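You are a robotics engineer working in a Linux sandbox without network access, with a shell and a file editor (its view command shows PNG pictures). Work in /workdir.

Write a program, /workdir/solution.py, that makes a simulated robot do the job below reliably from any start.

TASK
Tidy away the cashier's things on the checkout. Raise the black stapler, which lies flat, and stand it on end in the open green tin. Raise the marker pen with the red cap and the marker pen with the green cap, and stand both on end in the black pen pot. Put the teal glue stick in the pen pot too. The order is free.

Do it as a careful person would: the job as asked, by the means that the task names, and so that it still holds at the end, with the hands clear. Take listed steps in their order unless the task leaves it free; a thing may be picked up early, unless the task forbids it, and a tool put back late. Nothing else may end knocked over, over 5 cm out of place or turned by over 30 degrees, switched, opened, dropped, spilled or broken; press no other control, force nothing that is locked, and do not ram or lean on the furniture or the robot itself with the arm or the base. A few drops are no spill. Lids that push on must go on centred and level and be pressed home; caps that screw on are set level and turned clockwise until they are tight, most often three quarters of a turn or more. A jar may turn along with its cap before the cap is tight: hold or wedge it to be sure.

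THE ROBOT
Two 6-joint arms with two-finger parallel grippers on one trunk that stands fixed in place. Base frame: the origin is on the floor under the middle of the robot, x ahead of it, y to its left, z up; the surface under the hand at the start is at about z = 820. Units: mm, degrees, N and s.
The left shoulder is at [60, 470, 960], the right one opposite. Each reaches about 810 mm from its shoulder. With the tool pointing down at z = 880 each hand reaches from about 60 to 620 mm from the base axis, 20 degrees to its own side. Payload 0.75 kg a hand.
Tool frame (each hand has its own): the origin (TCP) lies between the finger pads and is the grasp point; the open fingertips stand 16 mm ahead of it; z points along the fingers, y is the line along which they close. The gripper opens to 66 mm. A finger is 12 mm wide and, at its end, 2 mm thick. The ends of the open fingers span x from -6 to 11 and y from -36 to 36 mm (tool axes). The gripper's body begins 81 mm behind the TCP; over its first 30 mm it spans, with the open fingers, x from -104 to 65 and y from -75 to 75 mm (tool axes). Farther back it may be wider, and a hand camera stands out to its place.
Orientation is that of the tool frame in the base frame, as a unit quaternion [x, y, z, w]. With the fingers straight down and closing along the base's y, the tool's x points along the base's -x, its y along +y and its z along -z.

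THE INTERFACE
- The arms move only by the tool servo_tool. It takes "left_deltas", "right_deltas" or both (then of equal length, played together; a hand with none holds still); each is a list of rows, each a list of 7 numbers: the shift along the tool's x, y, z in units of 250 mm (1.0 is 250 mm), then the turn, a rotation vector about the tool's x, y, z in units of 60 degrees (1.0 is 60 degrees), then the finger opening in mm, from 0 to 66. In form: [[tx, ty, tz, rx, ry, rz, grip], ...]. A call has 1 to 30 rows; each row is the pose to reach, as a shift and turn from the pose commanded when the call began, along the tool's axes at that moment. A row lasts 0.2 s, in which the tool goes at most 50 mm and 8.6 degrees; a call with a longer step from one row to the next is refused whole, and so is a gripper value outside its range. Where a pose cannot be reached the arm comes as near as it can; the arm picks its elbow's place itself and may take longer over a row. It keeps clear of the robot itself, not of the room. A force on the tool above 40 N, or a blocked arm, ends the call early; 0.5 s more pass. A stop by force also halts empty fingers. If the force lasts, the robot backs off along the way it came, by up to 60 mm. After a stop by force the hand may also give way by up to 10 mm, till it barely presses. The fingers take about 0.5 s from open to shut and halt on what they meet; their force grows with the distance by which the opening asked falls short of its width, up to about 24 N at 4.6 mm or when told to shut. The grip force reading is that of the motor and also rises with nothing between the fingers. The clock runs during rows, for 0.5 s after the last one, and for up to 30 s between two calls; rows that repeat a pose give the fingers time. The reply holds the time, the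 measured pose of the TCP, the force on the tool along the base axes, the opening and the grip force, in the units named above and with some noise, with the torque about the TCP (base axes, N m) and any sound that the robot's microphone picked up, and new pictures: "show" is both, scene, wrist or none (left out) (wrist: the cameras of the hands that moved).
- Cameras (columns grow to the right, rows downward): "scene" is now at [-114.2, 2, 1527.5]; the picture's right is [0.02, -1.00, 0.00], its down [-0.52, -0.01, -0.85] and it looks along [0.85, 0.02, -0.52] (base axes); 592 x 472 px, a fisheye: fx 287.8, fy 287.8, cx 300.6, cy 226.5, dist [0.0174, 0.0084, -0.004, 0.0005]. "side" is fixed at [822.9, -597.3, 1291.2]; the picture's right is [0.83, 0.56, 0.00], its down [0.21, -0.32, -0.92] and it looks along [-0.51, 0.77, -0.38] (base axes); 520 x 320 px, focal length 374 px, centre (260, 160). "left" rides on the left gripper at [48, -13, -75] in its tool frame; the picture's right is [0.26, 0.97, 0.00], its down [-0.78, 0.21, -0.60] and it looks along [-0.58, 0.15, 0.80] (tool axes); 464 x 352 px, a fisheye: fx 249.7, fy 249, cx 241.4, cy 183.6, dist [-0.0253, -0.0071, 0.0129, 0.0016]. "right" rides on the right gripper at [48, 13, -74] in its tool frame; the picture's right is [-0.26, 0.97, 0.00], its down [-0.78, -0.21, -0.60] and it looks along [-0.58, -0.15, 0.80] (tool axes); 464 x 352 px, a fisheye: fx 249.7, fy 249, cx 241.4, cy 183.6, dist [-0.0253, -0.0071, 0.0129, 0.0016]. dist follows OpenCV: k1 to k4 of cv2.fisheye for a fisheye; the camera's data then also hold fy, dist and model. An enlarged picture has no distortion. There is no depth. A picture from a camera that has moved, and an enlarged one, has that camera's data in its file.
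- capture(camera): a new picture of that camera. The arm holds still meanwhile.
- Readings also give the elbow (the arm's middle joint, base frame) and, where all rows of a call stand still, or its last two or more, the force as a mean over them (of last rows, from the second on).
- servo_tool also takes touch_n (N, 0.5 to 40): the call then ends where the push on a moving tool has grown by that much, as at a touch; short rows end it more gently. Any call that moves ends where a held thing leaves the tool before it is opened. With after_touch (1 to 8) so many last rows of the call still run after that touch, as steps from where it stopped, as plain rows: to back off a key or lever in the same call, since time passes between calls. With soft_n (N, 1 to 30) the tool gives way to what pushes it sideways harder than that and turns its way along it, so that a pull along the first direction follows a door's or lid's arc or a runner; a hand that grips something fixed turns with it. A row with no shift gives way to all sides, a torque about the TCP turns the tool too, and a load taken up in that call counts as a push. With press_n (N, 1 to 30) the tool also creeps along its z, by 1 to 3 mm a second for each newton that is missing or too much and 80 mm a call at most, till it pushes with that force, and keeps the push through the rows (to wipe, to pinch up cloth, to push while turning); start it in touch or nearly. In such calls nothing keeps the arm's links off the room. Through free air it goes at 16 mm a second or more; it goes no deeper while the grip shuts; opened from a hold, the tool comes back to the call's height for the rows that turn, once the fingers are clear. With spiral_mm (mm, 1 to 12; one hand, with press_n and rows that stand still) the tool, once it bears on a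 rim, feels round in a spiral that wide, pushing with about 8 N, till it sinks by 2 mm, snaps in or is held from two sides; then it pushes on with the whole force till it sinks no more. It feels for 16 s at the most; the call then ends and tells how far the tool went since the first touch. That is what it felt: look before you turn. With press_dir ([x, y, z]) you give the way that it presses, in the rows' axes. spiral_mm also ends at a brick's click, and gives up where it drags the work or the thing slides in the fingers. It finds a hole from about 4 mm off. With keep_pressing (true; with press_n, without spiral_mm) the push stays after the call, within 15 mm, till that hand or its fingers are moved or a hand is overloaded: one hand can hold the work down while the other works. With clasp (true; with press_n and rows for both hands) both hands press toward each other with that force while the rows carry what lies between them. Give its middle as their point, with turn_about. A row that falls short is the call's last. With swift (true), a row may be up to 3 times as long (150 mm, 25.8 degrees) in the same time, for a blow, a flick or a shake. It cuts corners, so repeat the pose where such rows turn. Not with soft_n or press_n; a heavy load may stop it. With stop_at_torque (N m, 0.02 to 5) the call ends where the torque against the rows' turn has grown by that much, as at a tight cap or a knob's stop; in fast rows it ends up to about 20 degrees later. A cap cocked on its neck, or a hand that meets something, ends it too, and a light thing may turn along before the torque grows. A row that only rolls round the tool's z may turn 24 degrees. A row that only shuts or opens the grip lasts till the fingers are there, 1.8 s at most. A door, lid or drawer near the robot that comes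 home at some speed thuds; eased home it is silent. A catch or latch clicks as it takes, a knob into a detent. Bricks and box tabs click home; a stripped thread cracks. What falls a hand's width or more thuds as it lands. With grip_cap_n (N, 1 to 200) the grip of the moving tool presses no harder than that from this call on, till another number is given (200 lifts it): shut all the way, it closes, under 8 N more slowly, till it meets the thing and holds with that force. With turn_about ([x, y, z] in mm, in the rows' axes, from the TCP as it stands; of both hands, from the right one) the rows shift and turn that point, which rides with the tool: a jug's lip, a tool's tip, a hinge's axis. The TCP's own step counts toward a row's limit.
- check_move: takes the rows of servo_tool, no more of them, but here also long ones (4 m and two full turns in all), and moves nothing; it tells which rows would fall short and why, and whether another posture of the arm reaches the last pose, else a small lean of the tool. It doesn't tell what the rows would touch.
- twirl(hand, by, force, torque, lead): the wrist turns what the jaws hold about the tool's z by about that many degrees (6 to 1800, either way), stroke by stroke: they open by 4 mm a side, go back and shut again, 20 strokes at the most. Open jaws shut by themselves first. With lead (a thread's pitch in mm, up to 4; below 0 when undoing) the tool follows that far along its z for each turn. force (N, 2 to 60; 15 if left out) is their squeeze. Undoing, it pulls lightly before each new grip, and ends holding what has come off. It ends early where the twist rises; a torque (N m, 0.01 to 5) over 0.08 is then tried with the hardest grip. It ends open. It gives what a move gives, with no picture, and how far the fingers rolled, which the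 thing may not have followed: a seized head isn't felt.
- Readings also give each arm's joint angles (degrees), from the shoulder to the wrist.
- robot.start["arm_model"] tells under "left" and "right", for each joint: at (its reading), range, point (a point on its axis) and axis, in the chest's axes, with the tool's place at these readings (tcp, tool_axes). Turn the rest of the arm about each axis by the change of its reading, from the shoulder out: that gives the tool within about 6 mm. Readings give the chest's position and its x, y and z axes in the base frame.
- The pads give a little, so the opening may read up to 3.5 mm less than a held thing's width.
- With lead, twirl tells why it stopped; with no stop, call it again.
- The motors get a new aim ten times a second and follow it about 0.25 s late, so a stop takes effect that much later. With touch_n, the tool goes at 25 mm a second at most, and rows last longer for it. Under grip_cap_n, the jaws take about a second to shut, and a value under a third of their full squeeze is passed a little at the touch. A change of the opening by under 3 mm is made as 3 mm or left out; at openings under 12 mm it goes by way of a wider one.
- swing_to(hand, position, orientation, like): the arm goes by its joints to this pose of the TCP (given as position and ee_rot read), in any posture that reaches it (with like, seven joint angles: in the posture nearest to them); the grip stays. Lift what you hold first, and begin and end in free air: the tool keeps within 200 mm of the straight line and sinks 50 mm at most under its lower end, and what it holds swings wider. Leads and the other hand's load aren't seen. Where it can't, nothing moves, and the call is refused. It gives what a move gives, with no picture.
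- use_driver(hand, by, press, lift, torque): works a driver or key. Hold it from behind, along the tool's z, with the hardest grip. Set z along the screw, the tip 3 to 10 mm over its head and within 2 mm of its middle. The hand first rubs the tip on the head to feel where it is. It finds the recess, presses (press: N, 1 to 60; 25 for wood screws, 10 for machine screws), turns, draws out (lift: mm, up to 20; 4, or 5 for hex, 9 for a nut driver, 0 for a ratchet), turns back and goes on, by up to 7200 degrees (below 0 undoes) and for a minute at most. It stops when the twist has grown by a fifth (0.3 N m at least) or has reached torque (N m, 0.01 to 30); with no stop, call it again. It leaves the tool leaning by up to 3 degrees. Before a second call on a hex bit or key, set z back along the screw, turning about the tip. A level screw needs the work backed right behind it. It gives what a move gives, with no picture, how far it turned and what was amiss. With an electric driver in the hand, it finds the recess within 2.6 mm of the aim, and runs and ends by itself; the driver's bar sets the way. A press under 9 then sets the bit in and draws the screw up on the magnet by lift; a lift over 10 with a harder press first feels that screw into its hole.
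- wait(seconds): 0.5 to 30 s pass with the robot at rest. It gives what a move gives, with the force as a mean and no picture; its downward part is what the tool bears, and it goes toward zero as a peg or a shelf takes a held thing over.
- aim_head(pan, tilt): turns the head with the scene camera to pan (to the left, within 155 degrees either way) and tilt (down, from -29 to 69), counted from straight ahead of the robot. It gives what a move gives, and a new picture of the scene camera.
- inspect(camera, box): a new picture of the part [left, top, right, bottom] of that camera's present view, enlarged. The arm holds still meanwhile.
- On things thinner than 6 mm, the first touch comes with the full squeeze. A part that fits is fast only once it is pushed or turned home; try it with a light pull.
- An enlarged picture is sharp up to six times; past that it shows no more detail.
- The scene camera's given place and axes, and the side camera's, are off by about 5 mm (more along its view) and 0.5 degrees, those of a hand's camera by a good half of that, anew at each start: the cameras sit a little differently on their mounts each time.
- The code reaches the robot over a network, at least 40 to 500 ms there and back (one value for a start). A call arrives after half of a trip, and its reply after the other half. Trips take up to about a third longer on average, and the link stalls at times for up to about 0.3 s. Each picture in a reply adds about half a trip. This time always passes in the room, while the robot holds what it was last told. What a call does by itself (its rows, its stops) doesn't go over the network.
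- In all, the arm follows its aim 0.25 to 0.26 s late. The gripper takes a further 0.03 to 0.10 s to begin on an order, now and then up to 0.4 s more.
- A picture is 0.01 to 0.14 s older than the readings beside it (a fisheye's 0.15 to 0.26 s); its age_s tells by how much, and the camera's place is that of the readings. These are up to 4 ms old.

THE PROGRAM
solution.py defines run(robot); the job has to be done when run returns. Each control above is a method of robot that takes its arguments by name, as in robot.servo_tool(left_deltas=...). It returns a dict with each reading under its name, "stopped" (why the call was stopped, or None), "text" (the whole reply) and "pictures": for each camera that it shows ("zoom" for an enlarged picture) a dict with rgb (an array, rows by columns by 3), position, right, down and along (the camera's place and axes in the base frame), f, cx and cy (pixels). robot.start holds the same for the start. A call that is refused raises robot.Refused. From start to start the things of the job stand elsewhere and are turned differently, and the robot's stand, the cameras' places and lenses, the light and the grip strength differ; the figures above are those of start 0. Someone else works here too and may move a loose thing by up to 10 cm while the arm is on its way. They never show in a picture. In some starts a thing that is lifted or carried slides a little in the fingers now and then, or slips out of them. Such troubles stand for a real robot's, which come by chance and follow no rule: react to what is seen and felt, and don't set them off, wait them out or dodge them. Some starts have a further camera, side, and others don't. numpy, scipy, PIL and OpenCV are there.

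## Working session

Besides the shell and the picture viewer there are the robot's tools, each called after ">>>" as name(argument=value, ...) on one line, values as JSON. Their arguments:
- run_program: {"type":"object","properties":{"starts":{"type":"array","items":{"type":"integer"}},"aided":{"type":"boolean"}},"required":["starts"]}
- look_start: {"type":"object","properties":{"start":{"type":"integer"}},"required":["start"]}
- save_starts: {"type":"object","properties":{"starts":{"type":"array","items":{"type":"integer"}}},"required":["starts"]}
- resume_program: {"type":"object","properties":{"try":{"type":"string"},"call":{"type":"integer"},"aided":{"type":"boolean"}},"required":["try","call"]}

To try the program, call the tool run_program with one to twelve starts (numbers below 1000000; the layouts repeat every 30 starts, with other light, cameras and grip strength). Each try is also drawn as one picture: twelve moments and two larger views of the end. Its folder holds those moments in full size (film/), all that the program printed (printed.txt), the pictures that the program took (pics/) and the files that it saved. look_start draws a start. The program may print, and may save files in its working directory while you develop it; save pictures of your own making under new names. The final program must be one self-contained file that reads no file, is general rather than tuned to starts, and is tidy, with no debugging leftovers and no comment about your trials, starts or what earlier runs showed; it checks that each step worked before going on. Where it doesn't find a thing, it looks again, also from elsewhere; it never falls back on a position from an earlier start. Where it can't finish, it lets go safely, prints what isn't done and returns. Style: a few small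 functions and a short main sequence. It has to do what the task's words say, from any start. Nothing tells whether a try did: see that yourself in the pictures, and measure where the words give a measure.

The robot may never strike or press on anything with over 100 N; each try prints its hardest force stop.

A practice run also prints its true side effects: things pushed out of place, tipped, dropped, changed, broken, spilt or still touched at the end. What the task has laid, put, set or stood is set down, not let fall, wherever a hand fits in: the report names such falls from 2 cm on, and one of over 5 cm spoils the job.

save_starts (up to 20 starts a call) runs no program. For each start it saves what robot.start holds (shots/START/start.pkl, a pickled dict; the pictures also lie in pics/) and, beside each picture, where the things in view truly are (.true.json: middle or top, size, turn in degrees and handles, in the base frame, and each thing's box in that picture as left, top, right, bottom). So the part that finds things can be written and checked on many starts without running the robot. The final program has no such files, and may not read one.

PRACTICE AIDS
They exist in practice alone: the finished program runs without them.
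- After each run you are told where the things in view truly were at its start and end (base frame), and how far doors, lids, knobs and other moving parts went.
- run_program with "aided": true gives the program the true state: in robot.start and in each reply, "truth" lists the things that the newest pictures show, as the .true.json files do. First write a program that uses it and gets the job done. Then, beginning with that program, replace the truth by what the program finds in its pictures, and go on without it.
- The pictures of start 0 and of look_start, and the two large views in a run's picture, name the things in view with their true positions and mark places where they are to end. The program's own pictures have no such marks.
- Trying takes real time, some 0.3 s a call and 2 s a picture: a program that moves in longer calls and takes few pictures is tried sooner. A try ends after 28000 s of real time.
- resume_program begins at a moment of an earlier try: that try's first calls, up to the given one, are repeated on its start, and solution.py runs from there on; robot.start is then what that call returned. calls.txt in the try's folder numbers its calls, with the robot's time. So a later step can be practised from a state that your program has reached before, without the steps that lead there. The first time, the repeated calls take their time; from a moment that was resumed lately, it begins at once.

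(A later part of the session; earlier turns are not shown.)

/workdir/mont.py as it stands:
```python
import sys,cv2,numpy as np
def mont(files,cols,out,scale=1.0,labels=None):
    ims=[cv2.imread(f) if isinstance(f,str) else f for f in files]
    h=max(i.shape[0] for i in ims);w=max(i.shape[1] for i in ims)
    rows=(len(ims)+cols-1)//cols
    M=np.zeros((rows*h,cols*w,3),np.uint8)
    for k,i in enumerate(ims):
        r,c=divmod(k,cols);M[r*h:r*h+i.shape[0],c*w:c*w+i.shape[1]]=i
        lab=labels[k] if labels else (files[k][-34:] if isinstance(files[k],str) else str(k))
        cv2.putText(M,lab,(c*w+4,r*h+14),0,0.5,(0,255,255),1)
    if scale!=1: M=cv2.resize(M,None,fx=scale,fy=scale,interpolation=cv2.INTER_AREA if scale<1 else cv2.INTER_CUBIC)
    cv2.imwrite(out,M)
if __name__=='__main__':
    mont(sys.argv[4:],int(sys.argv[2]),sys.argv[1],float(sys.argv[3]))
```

View /workdir/view/a.png

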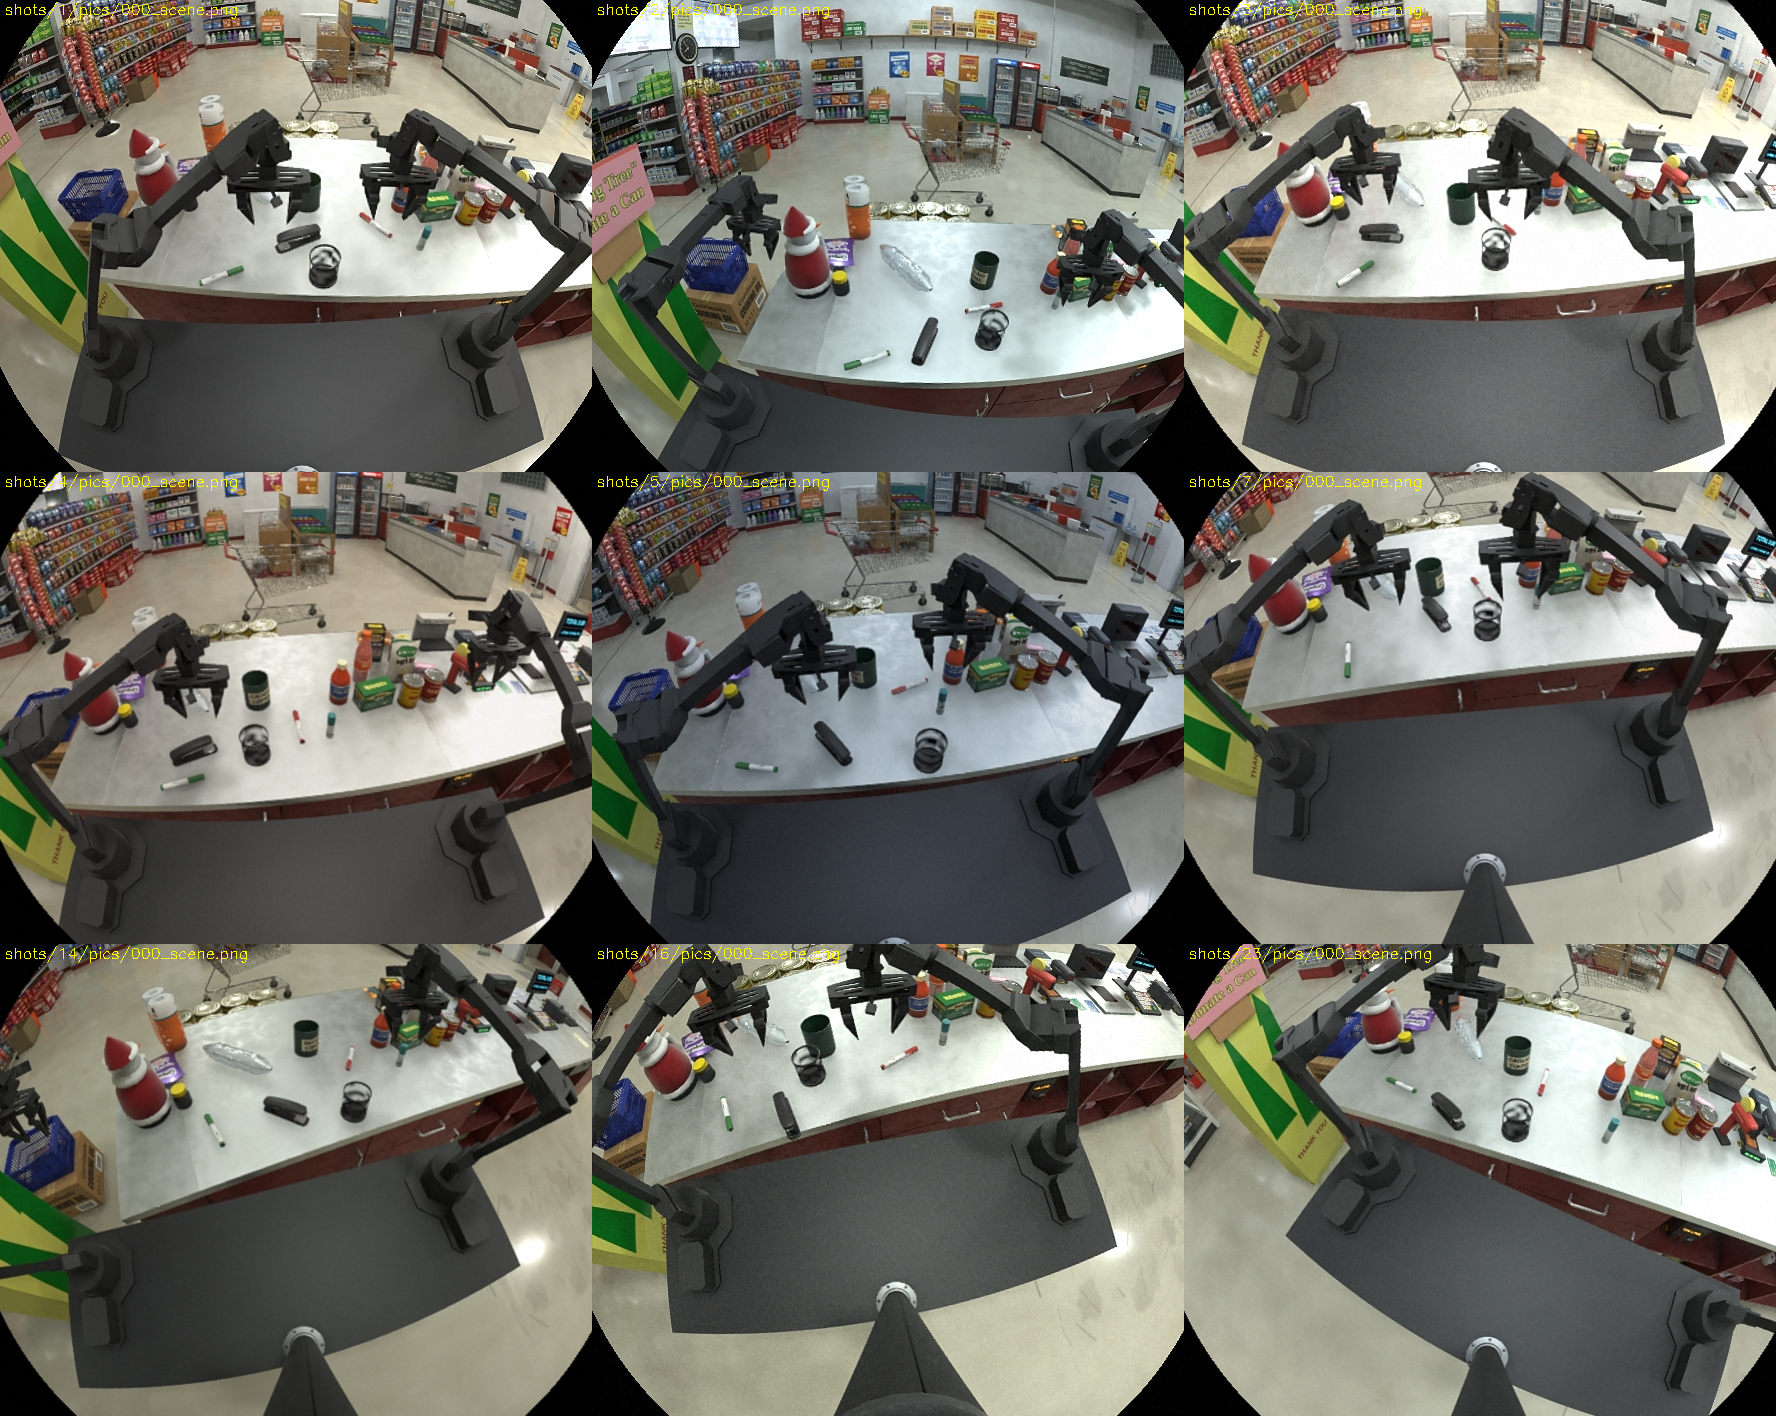

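View /workdir/view/b.png

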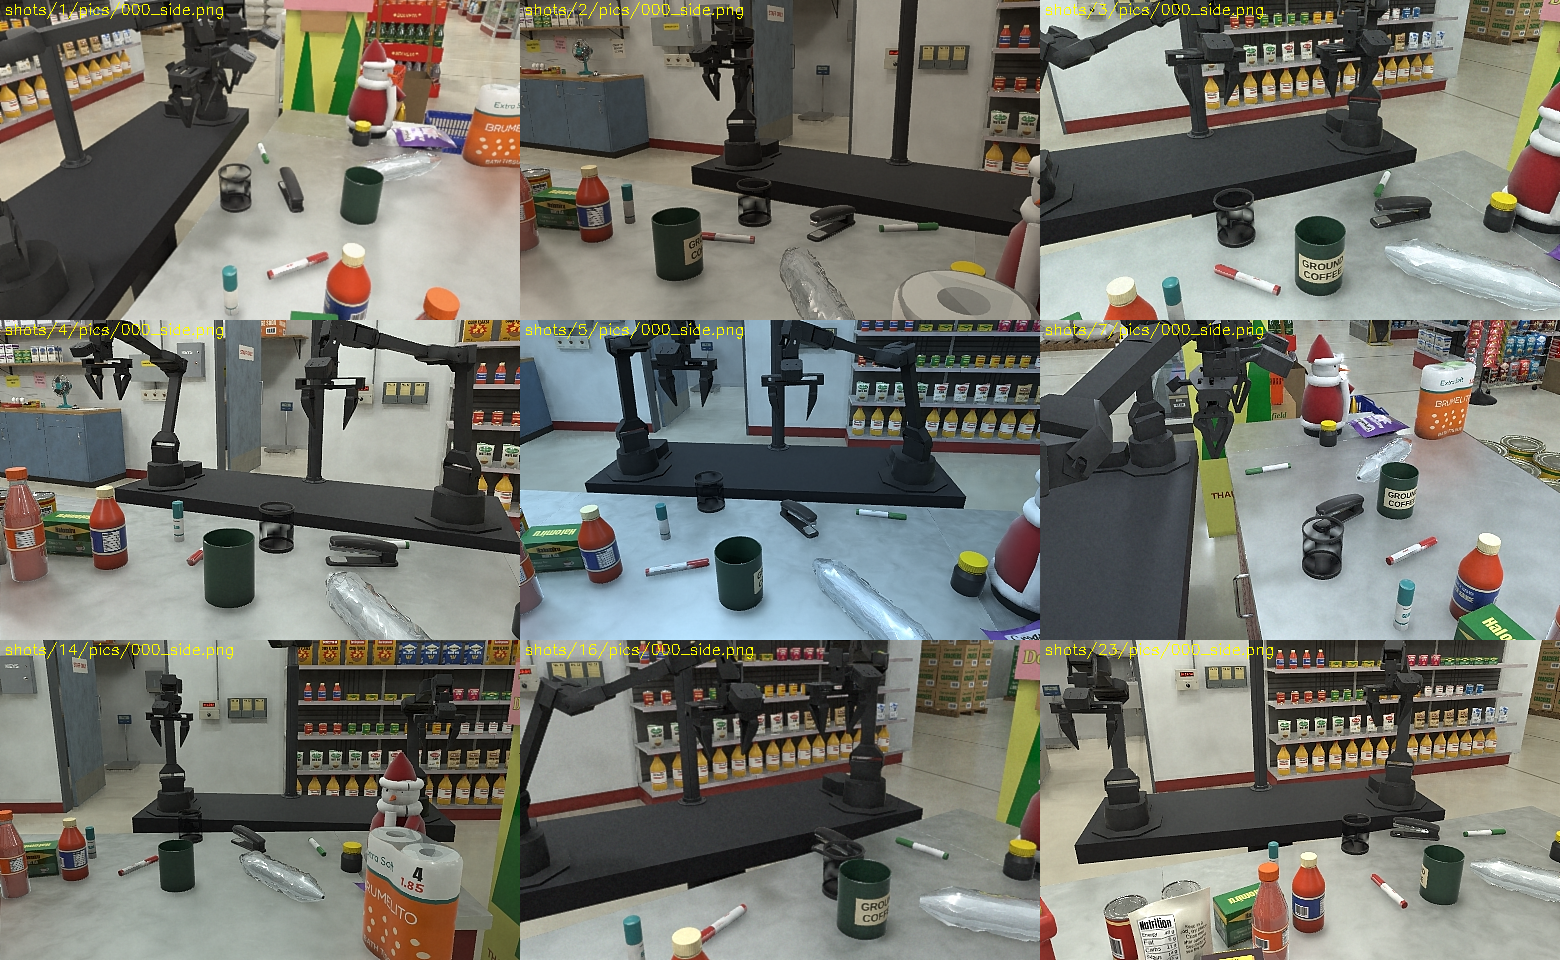

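```bash
cd /workdir; cat > dev.py <<'E'
import json,pickle,glob,numpy as np,cv2
from scipy.spatial.transform import Rotation as Rot
from scipy.optimize import least_squares
np.set_printoptions(precision=2,suppress=True,linewidth=160)
def camR(p):
    R=np.array([p['right'],p['down'],p['along']],float).T
    u,_,v=np.linalg.svd(R);return u@v
def proj(p,X,R=None,c=None):
    R=camR(p) if R is None else R; c=np.array(p['position']) if c is None else c
    q=(np.asarray(X,float)-c)@R
    fy=p.get('fy',p['f'])
    if p.get('model')=='fisheye':
        r=np.hypot(q[...,0],q[...,1]);th=np.arctan2(r,q[...,2]);k=p['dist']
        s=th*(1+k[0]*th**2+k[1]*th**4+k[2]*th**6+k[3]*th**8)/np.maximum(r,1e-9)
    else: s=1/q[...,2]
    return np.stack([p['cx']+p['f']*s*q[...,0],p['cy']+fy*s*q[...,1]],-1)
def corners(t):
    s=np.array(t['size'])/2
    C=np.array([[a,b,c] for a in(-1,1) for b in(-1,1) for c in(-1,1)])*s
    return np.array(t['centre'])+Rot.from_euler('z',t['yaw'],degrees=True).apply(C)
def boxpose(p,things,shape):
    ts=[t for t in things if 'box' in t and 'size' in t and t.get('tilt',0)==0 and t['box'][0]>1 and t['box'][1]>1 and t['box'][2]<shape[1]-2 and t['box'][3]<shape[0]-2]
    if len(ts)<3: return None
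    R0=camR(p);c0=np.array(p['position'])
    def res(x):
        R=Rot.from_rotvec(np.radians(x[3:])).as_matrix()@R0;out=[]
        for t in ts:
            u=proj(p,corners(t),R,c0+x[:3]);out+=list(np.r_[u.min(0),u.max(0)]-t['box'])
        return np.r_[out,x[:3]/60,x[3:]/20]
    r=least_squares(res,np.zeros(6))
    return r.x,np.sqrt(np.mean(r.fun[:-6]**2)),np.sqrt(np.mean(res(np.zeros(6))[:-6]**2)),len(ts)
E
python3 -c "
from dev import *
for s in range(12):
    d=pickle.load(open(f'shots/{s}/start.pkl','rb'))
    for c in ['scene','left','right']:
        p=d['pictures'][c];th=json.load(open(f'shots/{s}/pics/000_{c}.true.json'))['things']
        print(s,c,boxpose(p,th,p['rgb'].shape))
"
```

```text
0 scene (array([-27.3 , -33.5 , -19.05,   1.96,  -2.57,   0.72]), np.float64(2.476578662688986), np.float64(3.2670847957302294), 6)
0 left (array([-53.08, -49.9 , -59.58,  12.11,  -9.67,  -0.47]), np.float64(1.5774430944021849), np.float64(9.283334883921457), 3)
0 right (array([-10.9 , -26.53,  34.63,   1.83,   2.7 ,  -1.69]), np.float64(11.412584798982852), np.float64(14.678174289424549), 4)
1 scene (array([-28.9 , -21.14,  -2.19,   1.35,  -1.43,   0.01]), np.float64(2.3785218417944787), np.float64(3.2099078921709125), 7)
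1 left (array([-15.95,  -9.42,  -8.71,   1.95,  -3.06,   4.88]), np.float64(12.5992156370997), np.float64(16.139496764767454), 5)
1 right (array([ 193.13, -204.46,   64.64,   23.7 ,   27.18,   14.83]), np.float64(12.70962268894662), np.float64(22.274995695654123), 5)
2 scene (array([-66.81, -15.97, -17.21,   1.53,  -4.07,   0.45]), np.float64(4.454523196756727), np.float64(5.945636725024795), 8)
2 left None
2 right (array([ 162.  , -128.07,  102.67,   11.12,   23.95,    8.14]), np.float64(12.86383307028992), np.float64(18.4029969157111), 4)
3 scene (array([-49.49, -10.38, -36.18,   0.59,  -3.45,   0.22]), np.float64(3.8780980026621927), np.float64(4.323534311128282), 8)
3 left (array([-38.52,   9.12, -18.87,  -1.99,  -6.65,   1.42]), np.float64(12.307275093005615), np.float64(13.868122230960704), 6)
3 right (array([-37.16, -12.37,   0.8 ,  -0.96,  -4.67,   4.79]), np.float64(9.404615329925072), np.float64(12.539856622380901), 5)
4 scene (array([-12.56, -13.53,   9.96,   1.25,  -0.27,  -0.21]), np.float64(2.210199724631521), np.float64(2.6080053533100065), 9)
4 left (array([-28.11,  -3.23,   6.28,   0.15,  -4.37,   0.71]), np.float64(10.480928772637007), np.float64(11.951589999321248), 6)
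4 right (array([-48.85,  64.79, -17.09,  -3.63,  -5.89,  -3.75]), np.float64(7.387945457869767), np.float64(9.448549929938938), 5)
5 scene (array([ -7.08, -17.83,   9.37,   1.32,  -0.47,   0.29]), np.float64(2.805438504012919), np.float64(3.3356639639327925), 8)
5 left (array([32.28, 13.28, 24.68, -0.21,  2.01,  0.29]), np.float64(15.8472068691373), np.float64(19.53471553433229), 5)
5 right (array([-21.14,  -0.46,  22.6 ,   0.57,  -2.51,  -0.66]), np.float64(6.85790602633538), np.float64(10.17474760369695), 6)
6 scene (array([-0.61,  3.19, 24.52, -0.43,  0.8 ,  0.43]), np.float64(3.701797316757566), np.float64(3.983419258322802), 7)
6 left (array([ -3.56, -14.67,  -8.75,   3.95,  -2.57,   3.85]), np.float64(5.067859262783139), np.float64(12.631446131550579), 5)
6 right (array([-2.77, -7.84, 14.43,  1.81, -0.94, -1.71]), np.float64(5.831821684118535), np.float64(9.349034088570749), 6)
7 scene (array([-13.36,  -9.85,   4.1 ,   0.42,   0.19,   0.4 ]), np.float64(1.9607177241629312), np.float64(2.921341608046994), 6)
7 left (array([50.04, 15.12, 44.06, -4.74,  6.69,  1.79]), np.float64(9.532062761871945), np.float64(15.537741795764752), 5)
7 right (array([ -6.13, -21.81,  64.75,   0.11,   5.87,   4.17]), np.float64(6.0030587461866896), np.float64(10.549871502678634), 4)
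8 scene (array([-36.62,  29.87,   3.43,  -1.39,  -2.21,  -1.12]), np.float64(3.8778527032156953), np.float64(5.031260393150921), 7)
8 left (array([-35.77,  -7.8 ,  -0.02,   5.09,  -7.64,  -1.08]), np.float64(21.313060108678503), np.float64(24.538966539203084), 6)
8 right (array([-21.51,  -7.55,   2.4 ,  -0.75,  -4.24,   5.11]), np.float64(9.184038336845187), np.float64(13.424236593323638), 6)
9 scene (array([-5.25, -4.26, 18.82,  0.14,  0.58,  0.26]), np.float64(2.475296048029287), np.float64(2.6652717114253472), 6)
9 left (array([ 26.32,  94.86,  28.03, -13.96,   6.71, -11.04]), np.float64(15.648539846934899), np.float64(29.643835979970763), 5)
9 right (array([ 40.65, -43.29,  77.14,  10.14,  11.67,   1.  ]), np.float64(6.397977322893729), np.float64(16.69909083447431), 6)
10 scene (array([-44.07,  22.46,  -1.6 ,  -1.51,  -2.93,  -0.64]), np.float64(4.9617073242617895), np.float64(6.537372730128192), 7)
10 left (array([-123.54,  -66.42, -114.07,    5.9 ,  -26.19,    6.88]), np.float64(9.015643425893169), np.float64(14.552457944742155), 3)
10 right (array([87.01, -7.58, 91.56,  4.23, 12.47, -4.76]), np.float64(11.836262078166717), np.float64(19.192509597439624), 6)
11 scene (array([-9.85, 13.72, 31.89, -1.07,  1.34, -0.19]), np.float64(3.140664949291891), np.float64(3.927274577056145), 7)
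11 left (array([-97.48, -99.09, -78.14,   4.88, -18.56,  13.92]), np.float64(11.38024796225028), np.float64(18.347160222190485), 4)
11 right (array([13.34,  6.04, 49.34,  0.02,  4.24, -3.88]), np.float64(9.610751815700196), np.float64(12.837525767387218), 6)
```

```bash
cd /workdir; cat > solution.py <<'E'
import pickle, numpy as np
from scipy.spatial.transform import Rotation as Rot
np.set_printoptions(precision=1,suppress=True,linewidth=160)
LOG=[]
def keep(tag,r):
    LOG.append((tag,r)); return r
def pose(r,h): return np.array(r[h+'_position'],float),Rot.from_quat(r[h+'_ee_rot']).as_matrix()
def down(yaw=0,tilt=0):
    return (Rot.from_euler('z',yaw,degrees=True)*Rot.from_euler('y',180-tilt,degrees=True)).as_matrix()
def proj(p,X):
    R=np.array([p['right'],p['down'],p['along']]).T
    q=(np.asarray(X,float)-p['position'])@R
    r=np.hypot(q[0],q[1]);th=np.arctan2(r,q[2]);k=p['dist']
    s=th*(1+k[0]*th**2+k[1]*th**4+k[2]*th**6+k[3]*th**8)/r
    return np.array([p['cx']+p['f']*s*q[0],p['cy']+p['fy']*s*q[1]])
def run(robot):
    s=robot.start
    print([k for k in s])
    for h,sg in(('left',1),('right',-1)):
        r=keep('park',robot.swing_to(hand=h,position=[250,sg*470,1250],orientation=list(Rot.from_matrix(down()).as_quat())))
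        print(r['text'])
    r=keep('head',robot.aim_head(pan=0,tilt=48)); print(r['text'])
    p=r['pictures']['scene']
    T={}
    for t in r['truth']:
        if t['name'] in('stapler','marker pen','glue stick','pen pot','coffee tin'):
            T.setdefault(t['name'],[]).append(t)
            u=proj(p,t['centre'])
            z=keep('zoom '+t['name'],robot.inspect(camera='scene',box=[int(u[0]-45),int(u[1]-36),int(u[0]+45),int(u[1]+36)]))
    print(z['text']); print({k:v for k,v in z['pictures']['zoom'].items() if k!='rgb'},z['pictures']['zoom']['rgb'].shape)
    z=keep('wide',robot.inspect(camera='scene',box=[170,150,430,330]))
    print({k:v for k,v in z['pictures']['zoom'].items() if k!='rgb'},z['pictures']['zoom']['rgb'].shape)
    c=np.array(T['stapler'][0]['centre'])
    yaw=T['stapler'][0]['yaw']
    for yw,tl,dz in((0,0,140),(yaw,0,100),(yaw-90,30,90),(yaw,30,80)):
        try:
            r=keep('swing',robot.swing_to(hand='left',position=list(c+[0,0,dz]),orientation=list(Rot.from_matrix(down(yw,tl)).as_quat())))
        except robot.Refused as e:
            print('refused',e);continue
        P,R=pose(r,'left');print('err',P-c-[0,0,dz],Rot.from_matrix(R@down(yw,tl).T).as_rotvec(degrees=True),r['left_joint angles'],r['clock'])
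        keep('cap',robot.capture(camera='left'))
    r=keep('servo',robot.servo_tool(left_deltas=[[0,0,-0.1,0,0,0,40],[0,0,-0.2,0,0,0,40]],show='wrist'));print(r['text'])
    r=robot.check_move(left_deltas=[[0,0,2,0,0,0,40]]);print(r['text'])
    r=keep('servo',robot.servo_tool(left_deltas=[[0,0,0,0,0,0,0]]*3,show='wrist'));print(r['text'])
    pickle.dump(LOG,open('log.pkl','wb'))
E
```

```text
(no output)
```

>>> run_program(starts=[0], aided=true)

```text
start 0: the program crashed; ended at 0 s after 1 calls; force stops 0; side effects: none; picture: runs/003_start0/film.png
truly, at the start (base frame, mm): stapler middle [484.0, 264.0, 836.0], turned 57.0 degrees; marker pen middle [370.0, 255.0, 829.0], turned -82.0 degrees; pot of pens top [436.0, -7.0, 824.0], turned 14.0 degrees; marker pen middle [591.0, -138.0, 829.0], turned -95.0 degrees; glue stick middle [432.0, -165.0, 868.0], turned -113.0 degrees; pen pot middle [436.0, -7.0, 869.0], turned 14.0 degrees; stapler arm middle [485.0, 265.0, 861.0], turned to -0.0 degrees (shut 0.0, open 9.0); coffee tin middle [590.0, 9.0, 875.0], turned -69.0 degrees
truly, at the end (base frame, mm): stapler middle [484.0, 264.0, 836.0], turned 57.0 degrees; marker pen middle [370.0, 255.0, 829.0], turned -82.0 degrees; pot of pens top [436.0, -7.0, 824.0], turned 14.0 degrees; marker pen middle [591.0, -138.0, 829.0], turned -95.0 degrees; glue stick middle [432.0, -165.0, 868.0], turned -113.0 degrees; pen pot middle [436.0, -7.0, 869.0], turned 14.0 degrees; stapler arm middle [485.0, 265.0, 861.0], turned to -0.0 degrees (shut 0.0, open 9.0); coffee tin middle [590.0, 9.0, 875.0], turned -69.0 degrees
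truly, parts that move: stapler arm turns from 0 (shut) to 9 (open) degrees: -0 at the start, -0 to -0 on the way, -0 at the end
['stopped', 'text', 'clock', 'left_position', 'left_ee_rot', 'left_wrist_force', 'left_moment', 'left_gripper_width', 'left_grasp_force', 'left_joint angles', 'left_elbow', 'right_position', 'right_ee_rot', 'right_wrist_force', 'right_moment', 'right_gripper_width', 'right_grasp_force', 'right_joint angles', 'right_elbow', 'chest position', 'chest axes', 'head pan, tilt', 'truth', 'pictures', 'arm_model']
Traceback (most recent call last):
  File "solution.py", line 20, in run
    r=keep('park',robot.swing_to(hand=h,position=[250,sg*470,1250],orientation=list(Rot.from_matrix(down()).as_quat())))
                  ~~~~~~~~~~~~~~^^^^^^^^^^^^^^^^^^^^^^^^^^^^^^^^^^^^^^^^^^^^^^^^^^^^^^^^^^^^^^^^^^^^^^^^^^^^^^^^^^^^^^^
Refused: it found no way there; nothing moved
```

```bash
cd /workdir; cat > kin.py <<'E'
import numpy as np
from scipy.spatial.transform import Rotation as Rot
def rot(axis,deg): return Rot.from_rotvec(np.radians(deg)*np.asarray(axis,float)/np.linalg.norm(axis)).as_matrix()
def fk_model(m,q,chest):
    R=np.eye(3);t=np.zeros(3)
    for a,p,at,qq in zip(m['axis'],m['point'],m['at'],q):
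        if np.linalg.norm(a)<.5: continue
        Q=rot(a,qq-at);p=np.array(p)
        t=R@(p-Q@p)+t;R=R@Q
    return R@np.array(m['tcp'])+t+chest,R@np.array(m['tool_axes']).T
E
python3 -c "
from dev import *
from kin import *
for s in (0,2,14,23):
  d=pickle.load(open(f'shots/{s}/start.pkl','rb'))
  for h in('left','right'):
    m=d['arm_model'][h];P=np.array(m['point'])
    print(s,h,np.linalg.norm(P[3]-P[1]),np.linalg.norm(P[5]-P[3]),np.linalg.norm(P[5]-m['tcp']),P[0],d['chest position'],m['range'])
    p,R=fk_model(m,[0]*7,np.zeros(3));print(p,R.round(3).tolist())
"
```

```text
0 left 305.8070306582241 300.03874749771904 199.72005407569867 [ 60.  470.  -48.1] [-0.1, -0.1, 960.0] [[-175.0, 175.0], [-104.0, 70.0], [0.0, 0.0], [2.0, 178.0], [-175.0, 175.0], [-105.0, 126.0], [-175.0, 175.0]]
[119.38 469.95 799.72] [[1.0, 0.001, -0.001], [-0.001, 1.0, 0.0], [0.001, -0.0, 1.0]]
0 right 305.8841774266855 299.9586138119724 199.71594828656023 [  60. -470.  -48.] [-0.1, -0.1, 960.0] [[-175.0, 175.0], [-104.0, 70.0], [0.0, 0.0], [2.0, 178.0], [-175.0, 175.0], [-105.0, 126.0], [-175.0, 175.0]]
[ 119.55 -470.08  799.7 ] [[1.0, -0.001, -0.001], [0.001, 1.0, -0.0], [0.001, 0.0, 1.0]]
2 left 305.8738792378323 299.9539464651199 199.8171414068373 [ 60. 470. -48.] [-0.1, 0.0, 959.8] [[-175.0, 175.0], [-104.0, 70.0], [0.0, 0.0], [2.0, 178.0], [-175.0, 175.0], [-105.0, 126.0], [-175.0, 175.0]]
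[119.49 469.96 799.79] [[1.0, 0.001, -0.001], [-0.001, 1.0, -0.0], [0.001, 0.0, 1.0]]
2 right 305.840628432522 299.95909721160314 199.70883806181436 [  60.  -470.   -48.1] [-0.1, 0.0, 959.8] [[-175.0, 175.0], [-104.0, 70.0], [0.0, 0.0], [2.0, 178.0], [-175.0, 175.0], [-105.0, 126.0], [-175.0, 175.0]]
[ 119.46 -470.02  799.65] [[1.0, -0.001, -0.001], [0.001, 1.0, 0.0], [0.001, -0.0, 1.0]]
14 left 305.8696617842312 300.0030999839835 199.80643132792295 [ 60.  470.  -48.1] [-0.2, -0.1, 959.8] [[-175.0, 175.0], [-104.0, 70.0], [0.0, 0.0], [2.0, 178.0], [-175.0, 175.0], [-105.0, 126.0], [-175.0, 175.0]]
[119.43 470.01 799.83] [[1.0, 0.001, -0.001], [-0.001, 1.0, 0.0], [0.001, -0.0, 1.0]]
14 right 305.85645325871417 300.02168254977835 199.8080078475335 [  60. -470.  -48.] [-0.2, -0.1, 959.8] [[-175.0, 175.0], [-104.0, 70.0], [0.0, 0.0], [2.0, 178.0], [-175.0, 175.0], [-105.0, 126.0], [-175.0, 175.0]]
[ 119.55 -470.    799.83] [[1.0, -0.001, -0.001], [0.001, 1.0, -0.0], [0.001, 0.0, 1.0]]
23 left 305.8483938162828 300.03636446270974 199.80913392535388 [ 60. 470. -48.] [-0.0, 0.1, 959.9] [[-175.0, 175.0], [-104.0, 70.0], [0.0, 0.0], [2.0, 178.0], [-175.0, 175.0], [-105.0, 126.0], [-175.0, 175.0]]
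[119.49 469.98 799.84] [[1.0, 0.001, -0.001], [-0.001, 1.0, -0.0], [0.001, 0.0, 1.0]]
23 right 305.82388722923525 299.9424278090714 199.8076324868497 [  60.  -470.   -48.1] [-0.0, 0.1, 959.9] [[-175.0, 175.0], [-104.0, 70.0], [0.0, 0.0], [2.0, 178.0], [-175.0, 175.0], [-105.0, 126.0], [-175.0, 175.0]]
[ 119.4  -469.98  799.71] [[1.0, -0.001, -0.001], [0.001, 1.0, 0.0], [0.001, -0.0, 1.0]]
```

```bash
cd /workdir; sed -i 's/position=\[250,sg\*470,1250\]/position=[260,sg*470,1130]/' solution.py
```

```text
(no output)
```

>>> run_program(starts=[0], aided=true)

```text
start 0: the program ran to its end; ended at 16 s after 19 calls; force stops 0; side effects: none; picture: runs/004_start0/film.png
truly, at the start (base frame, mm): stapler middle [484.0, 264.0, 836.0], turned 57.0 degrees; marker pen middle [370.0, 255.0, 829.0], turned -82.0 degrees; pot of pens top [436.0, -7.0, 824.0], turned 14.0 degrees; marker pen middle [591.0, -138.0, 829.0], turned -95.0 degrees; glue stick middle [432.0, -165.0, 868.0], turned -113.0 degrees; pen pot middle [436.0, -7.0, 869.0], turned 14.0 degrees; stapler arm middle [485.0, 265.0, 861.0], turned to -0.0 degrees (shut 0.0, open 9.0); coffee tin middle [590.0, 9.0, 875.0], turned -69.0 degrees
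truly, at the end (base frame, mm): stapler middle [484.0, 264.0, 836.0], turned 57.0 degrees; marker pen middle [370.0, 255.0, 829.0], turned -82.0 degrees; pot of pens top [436.0, -7.0, 824.0], turned 14.0 degrees; marker pen middle [591.0, -138.0, 829.0], turned -95.0 degrees; glue stick middle [432.0, -165.0, 868.0], turned -113.0 degrees; stapler arm middle [485.0, 265.0, 861.0], turned to -0.0 degrees (shut 0.0, open 9.0); produce bag roll middle [710.0, 255.0, 856.0], turned 39.0 degrees; shoe polish jar middle [593.0, 467.0, 857.0], turned 1.0 degrees; pen pot middle [436.0, -7.0, 869.0], turned 14.0 degrees; coffee tin middle [590.0, 9.0, 875.0], turned -69.0 degrees; snowman figure middle [628.0, 585.0, 987.0], turned 1.0 degrees; food tin middle [592.0, -549.0, 875.0], turned -69.0 degrees; snack bag middle [788.0, 533.0, 844.0], turned 101.0 degrees; tea box middle [609.0, -418.0, 860.0], turned -77.0 degrees
truly, parts that move: stapler arm turns from 0 (shut) to 9 (open) degrees: -0 at the start, -0 to -0 on the way, -0 at the end
.7]), 'along': array([ 0.7,  0. , -0.7]), 'f': 1800.4, 'cx': -65.4, 'cy': 279.3, 'age_s': 0.223} (592, 592, 3)
{'position': array([-125.9,    0.1, 1502.1]), 'right': array([ 0., -1.,  0.]), 'down': array([-0.7, -0. , -0.7]), 'along': array([ 0.7,  0. , -0.7]), 'f': 585.8, 'cx': 297.4, 'cy': 263.2, 'age_s': 0.234} (592, 592, 3)
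err [-3.7  2.9 -6.5] [0.6 1.3 0. ] [25.8, 23.6, 0.0, 74.5, 0.0, 83.4, 25.8] 7.6
err [ 0.1  0.6 -1.2] [ 0.2  0.3 -0.4] [25.9, 25.1, 0.0, 78.8, 0.0, 76.4, 82.5] 9.2
err [ -2.2  -0.8 -17.6] [1.  2.4 0.1] [24.3, 12.2, 0.0, 108.8, 8.1, 32.1, -14.3] 11.3
err [-2.7  2.9 -6.7] [0.4 0.9 0. ] [37.9, 27.7, 0.0, 85.0, -30.9, 73.8, 105.1] 13.8
clock: 14.8
left_position: [467.1, 247.1, 933.1]
left_ee_rot: [-0.457, 0.85, 0.147, 0.218]
left_wrist_force: [-0.6, 2.7, -8.7]
left_moment: [-0.24, -0.26, -0.16]
left_gripper_width: 40.0
left_grasp_force: 0.0
left_joint angles: [40.9, 27.5, 0.0, 80.5, -29.9, 80.9, 104.6]
left_elbow: [205.2, 345.0, 1198.0]
right_position: [264.0, -469.3, 1126.3]
right_ee_rot: [-0.002, 1.0, 0.0, -0.008]
right_wrist_force: [10.5, 0.6, 6.0]
right_moment: [0.05, -0.25, 0.03]
right_gripper_width: 66.0
right_grasp_force: 0.1
right_joint angles: [0.2, -27.1, 0.0, 103.3, 0.0, 104.8, -0.1]
right_elbow: [-24.0, -470.0, 1254.0]
left joints allow a turn about the tool's z of: [280.0, -70.0]
chest position: [-0.1, -0.1, 960.0]
chest axes: [[1.0, 0.0, 0.0], [0.0, 1.0, 0.0], [0.0, 0.0, 1.0]]
head pan, tilt: [0.1, 48.0]
left hand would fall short: row 1 (row 1: joint 2 at its end (1 is at the shoulder); short by 86.0 mm and 0.0 degrees; no clear posture reaches the last pose from here)
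clock: 16.3
left_position: [467.2, 246.7, 934.9]
left_ee_rot: [-0.456, 0.85, 0.146, 0.219]
left_wrist_force: [4.1, -3.0, -5.4]
left_mean force: [3.15, -1.76, -6.14]
left_moment: [0.18, 0.13, 0.14]
left_gripper_width: 0.0
left_grasp_force: 18.8
left_joint angles: [41.0, 27.4, 0.0, 80.4, -29.9, 81.0, 104.5]
left_elbow: [203.9, 345.0, 1198.9]
right_position: [264.0, -469.3, 1126.3]
right_ee_rot: [-0.002, 1.0, 0.0, -0.008]
right_wrist_force: [9.7, 0.7, 7.3]
right_mean force: [10.33, 1.26, 6.62]
right_moment: [0.07, -0.24, -0.04]
right_gripper_width: 66.0
right_grasp_force: 0.2
right_joint angles: [0.2, -27.1, 0.0, 103.3, 0.0, 104.8, -0.1]
right_elbow: [-24.0, -470.0, 1254.0]
left joints allow a turn about the tool's z of: [280.0, -70.0]
chest position: [-0.1, -0.1, 960.0]
chest axes: [[1.0, 0.0, 0.0], [0.0, 1.0, 0.0], [0.0, 0.0, 1.0]]
head pan, tilt: [0.1, 48.0]
```

```bash
cd /workdir; ls runs/004_start0 runs/004_start0/pics; cat runs/004_start0/calls.txt | cut -c1-150; grep -n "zoom\|enlarg" runs/004_start0/printed.txt | head; python3 mont.py view/a.png 3 1 $(ls runs/004_start0/pics/*zoom*.png | head -6)
```

```text
runs/004_start0:
calls.txt
film
film.png
log.pkl
pics
printed.txt
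solution.py

runs/004_start0/pics:
000_left.json
000_left.png
000_right.json
000_right.png
000_scene.json
000_scene.png
000_side.json
000_side.png
003_scene.json
003_scene.png
004_zoom.json
004_zoom.png
005_zoom.json
005_zoom.png
006_zoom.json
006_zoom.png
007_zoom.json
007_zoom.png
008_zoom.json
008_zoom.png
010_left.json
010_left.png
012_left.json
012_left.png
015_left.json
015_left.png
017_left.json
017_left.png
018_left.json
018_left.png
020_left.json
020_left.png
1 2.0 s swing_to
2 3.9 s swing_to
3 5.2 s aim_head
4 5.3 s inspect
5 5.4 s inspect
6 5.5 s inspect
7 5.6 s inspect
8 5.8 s inspect
9 7.6 s swing_to
10 7.6 s capture
11 9.2 s swing_to
12 9.3 s capture
13 11.3 s swing_to
14 11.4 s capture
15 13.8 s swing_to
16 13.8 s capture
17 14.8 s servo_tool
18 14.9 s check_move
19 16.3 s servo_tool
```

View /workdir/view/a.png

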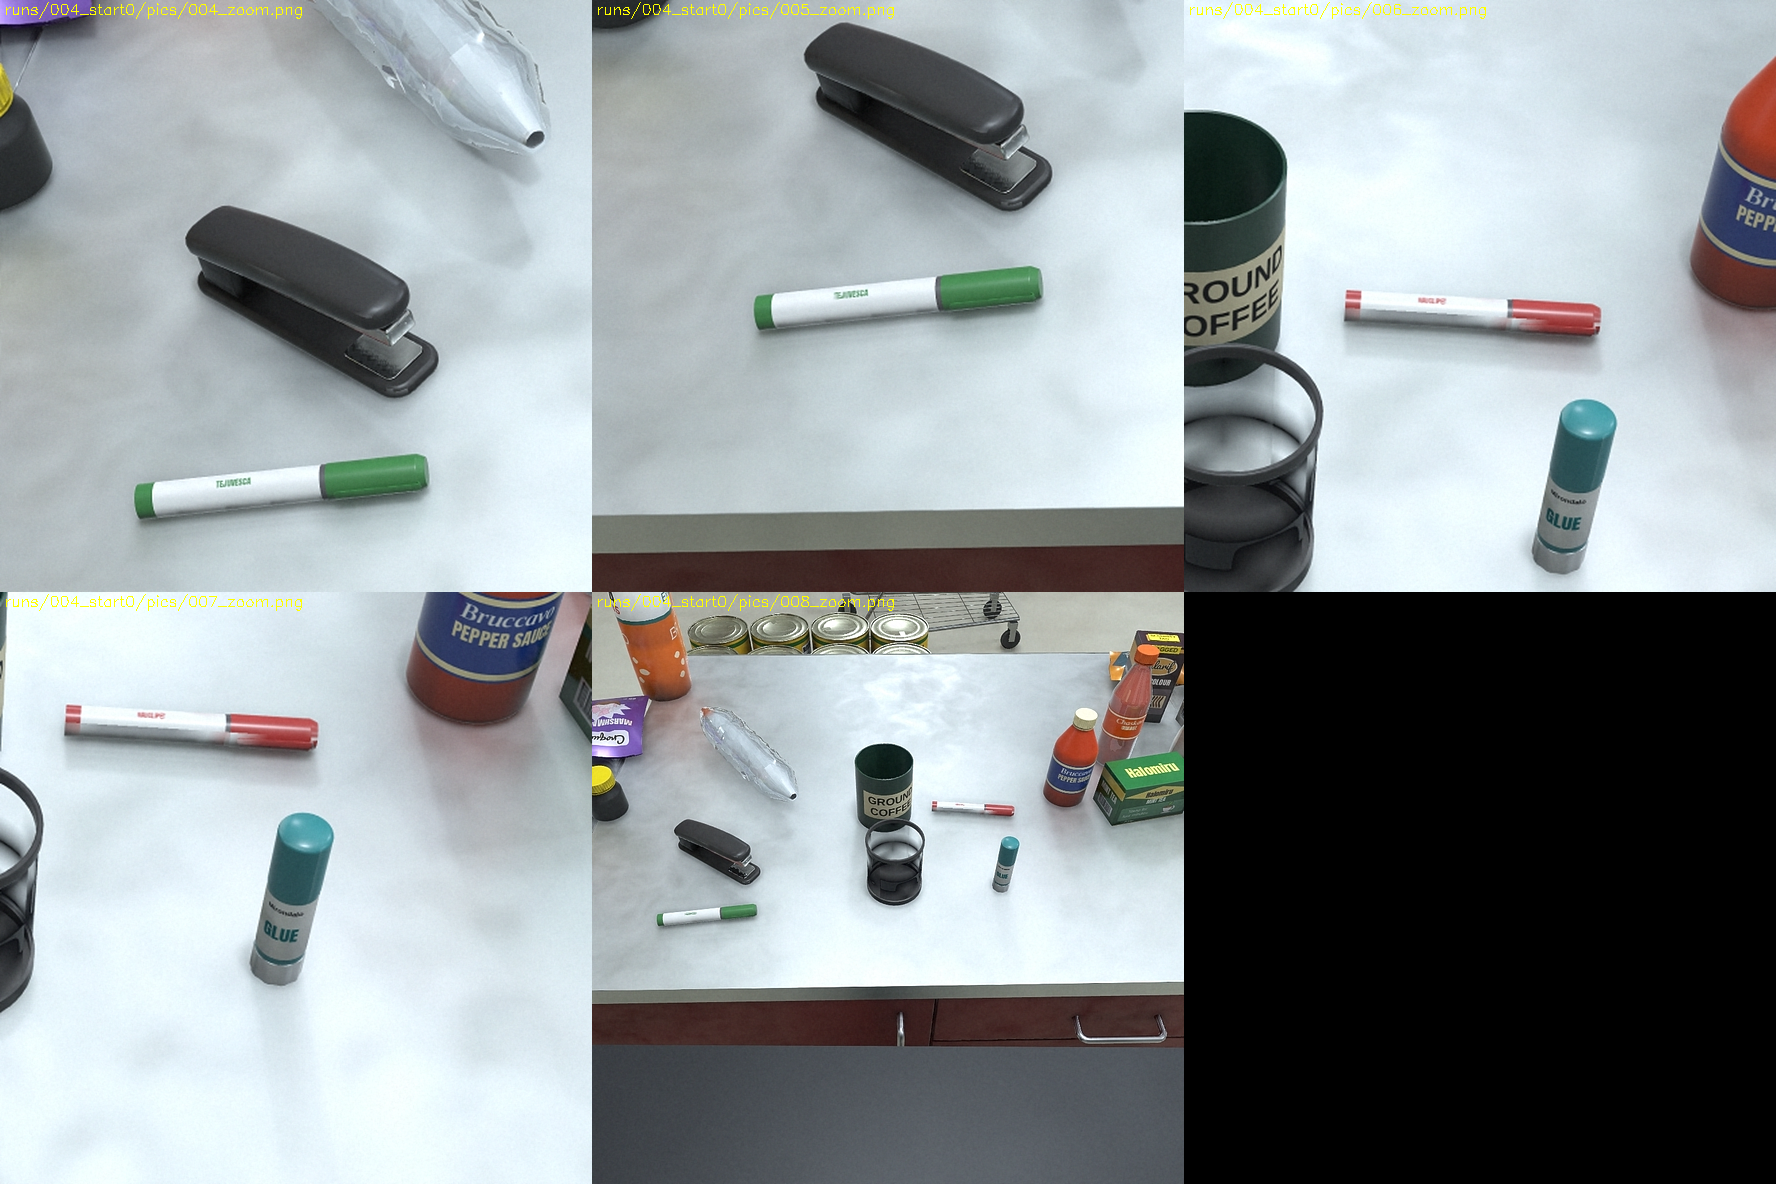

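```bash
cd /workdir; python3 mont.py view/a.png 3 1.25 $(ls runs/004_start0/pics/0[12]*_left.png | head -6)
```

```text
(no output)
```

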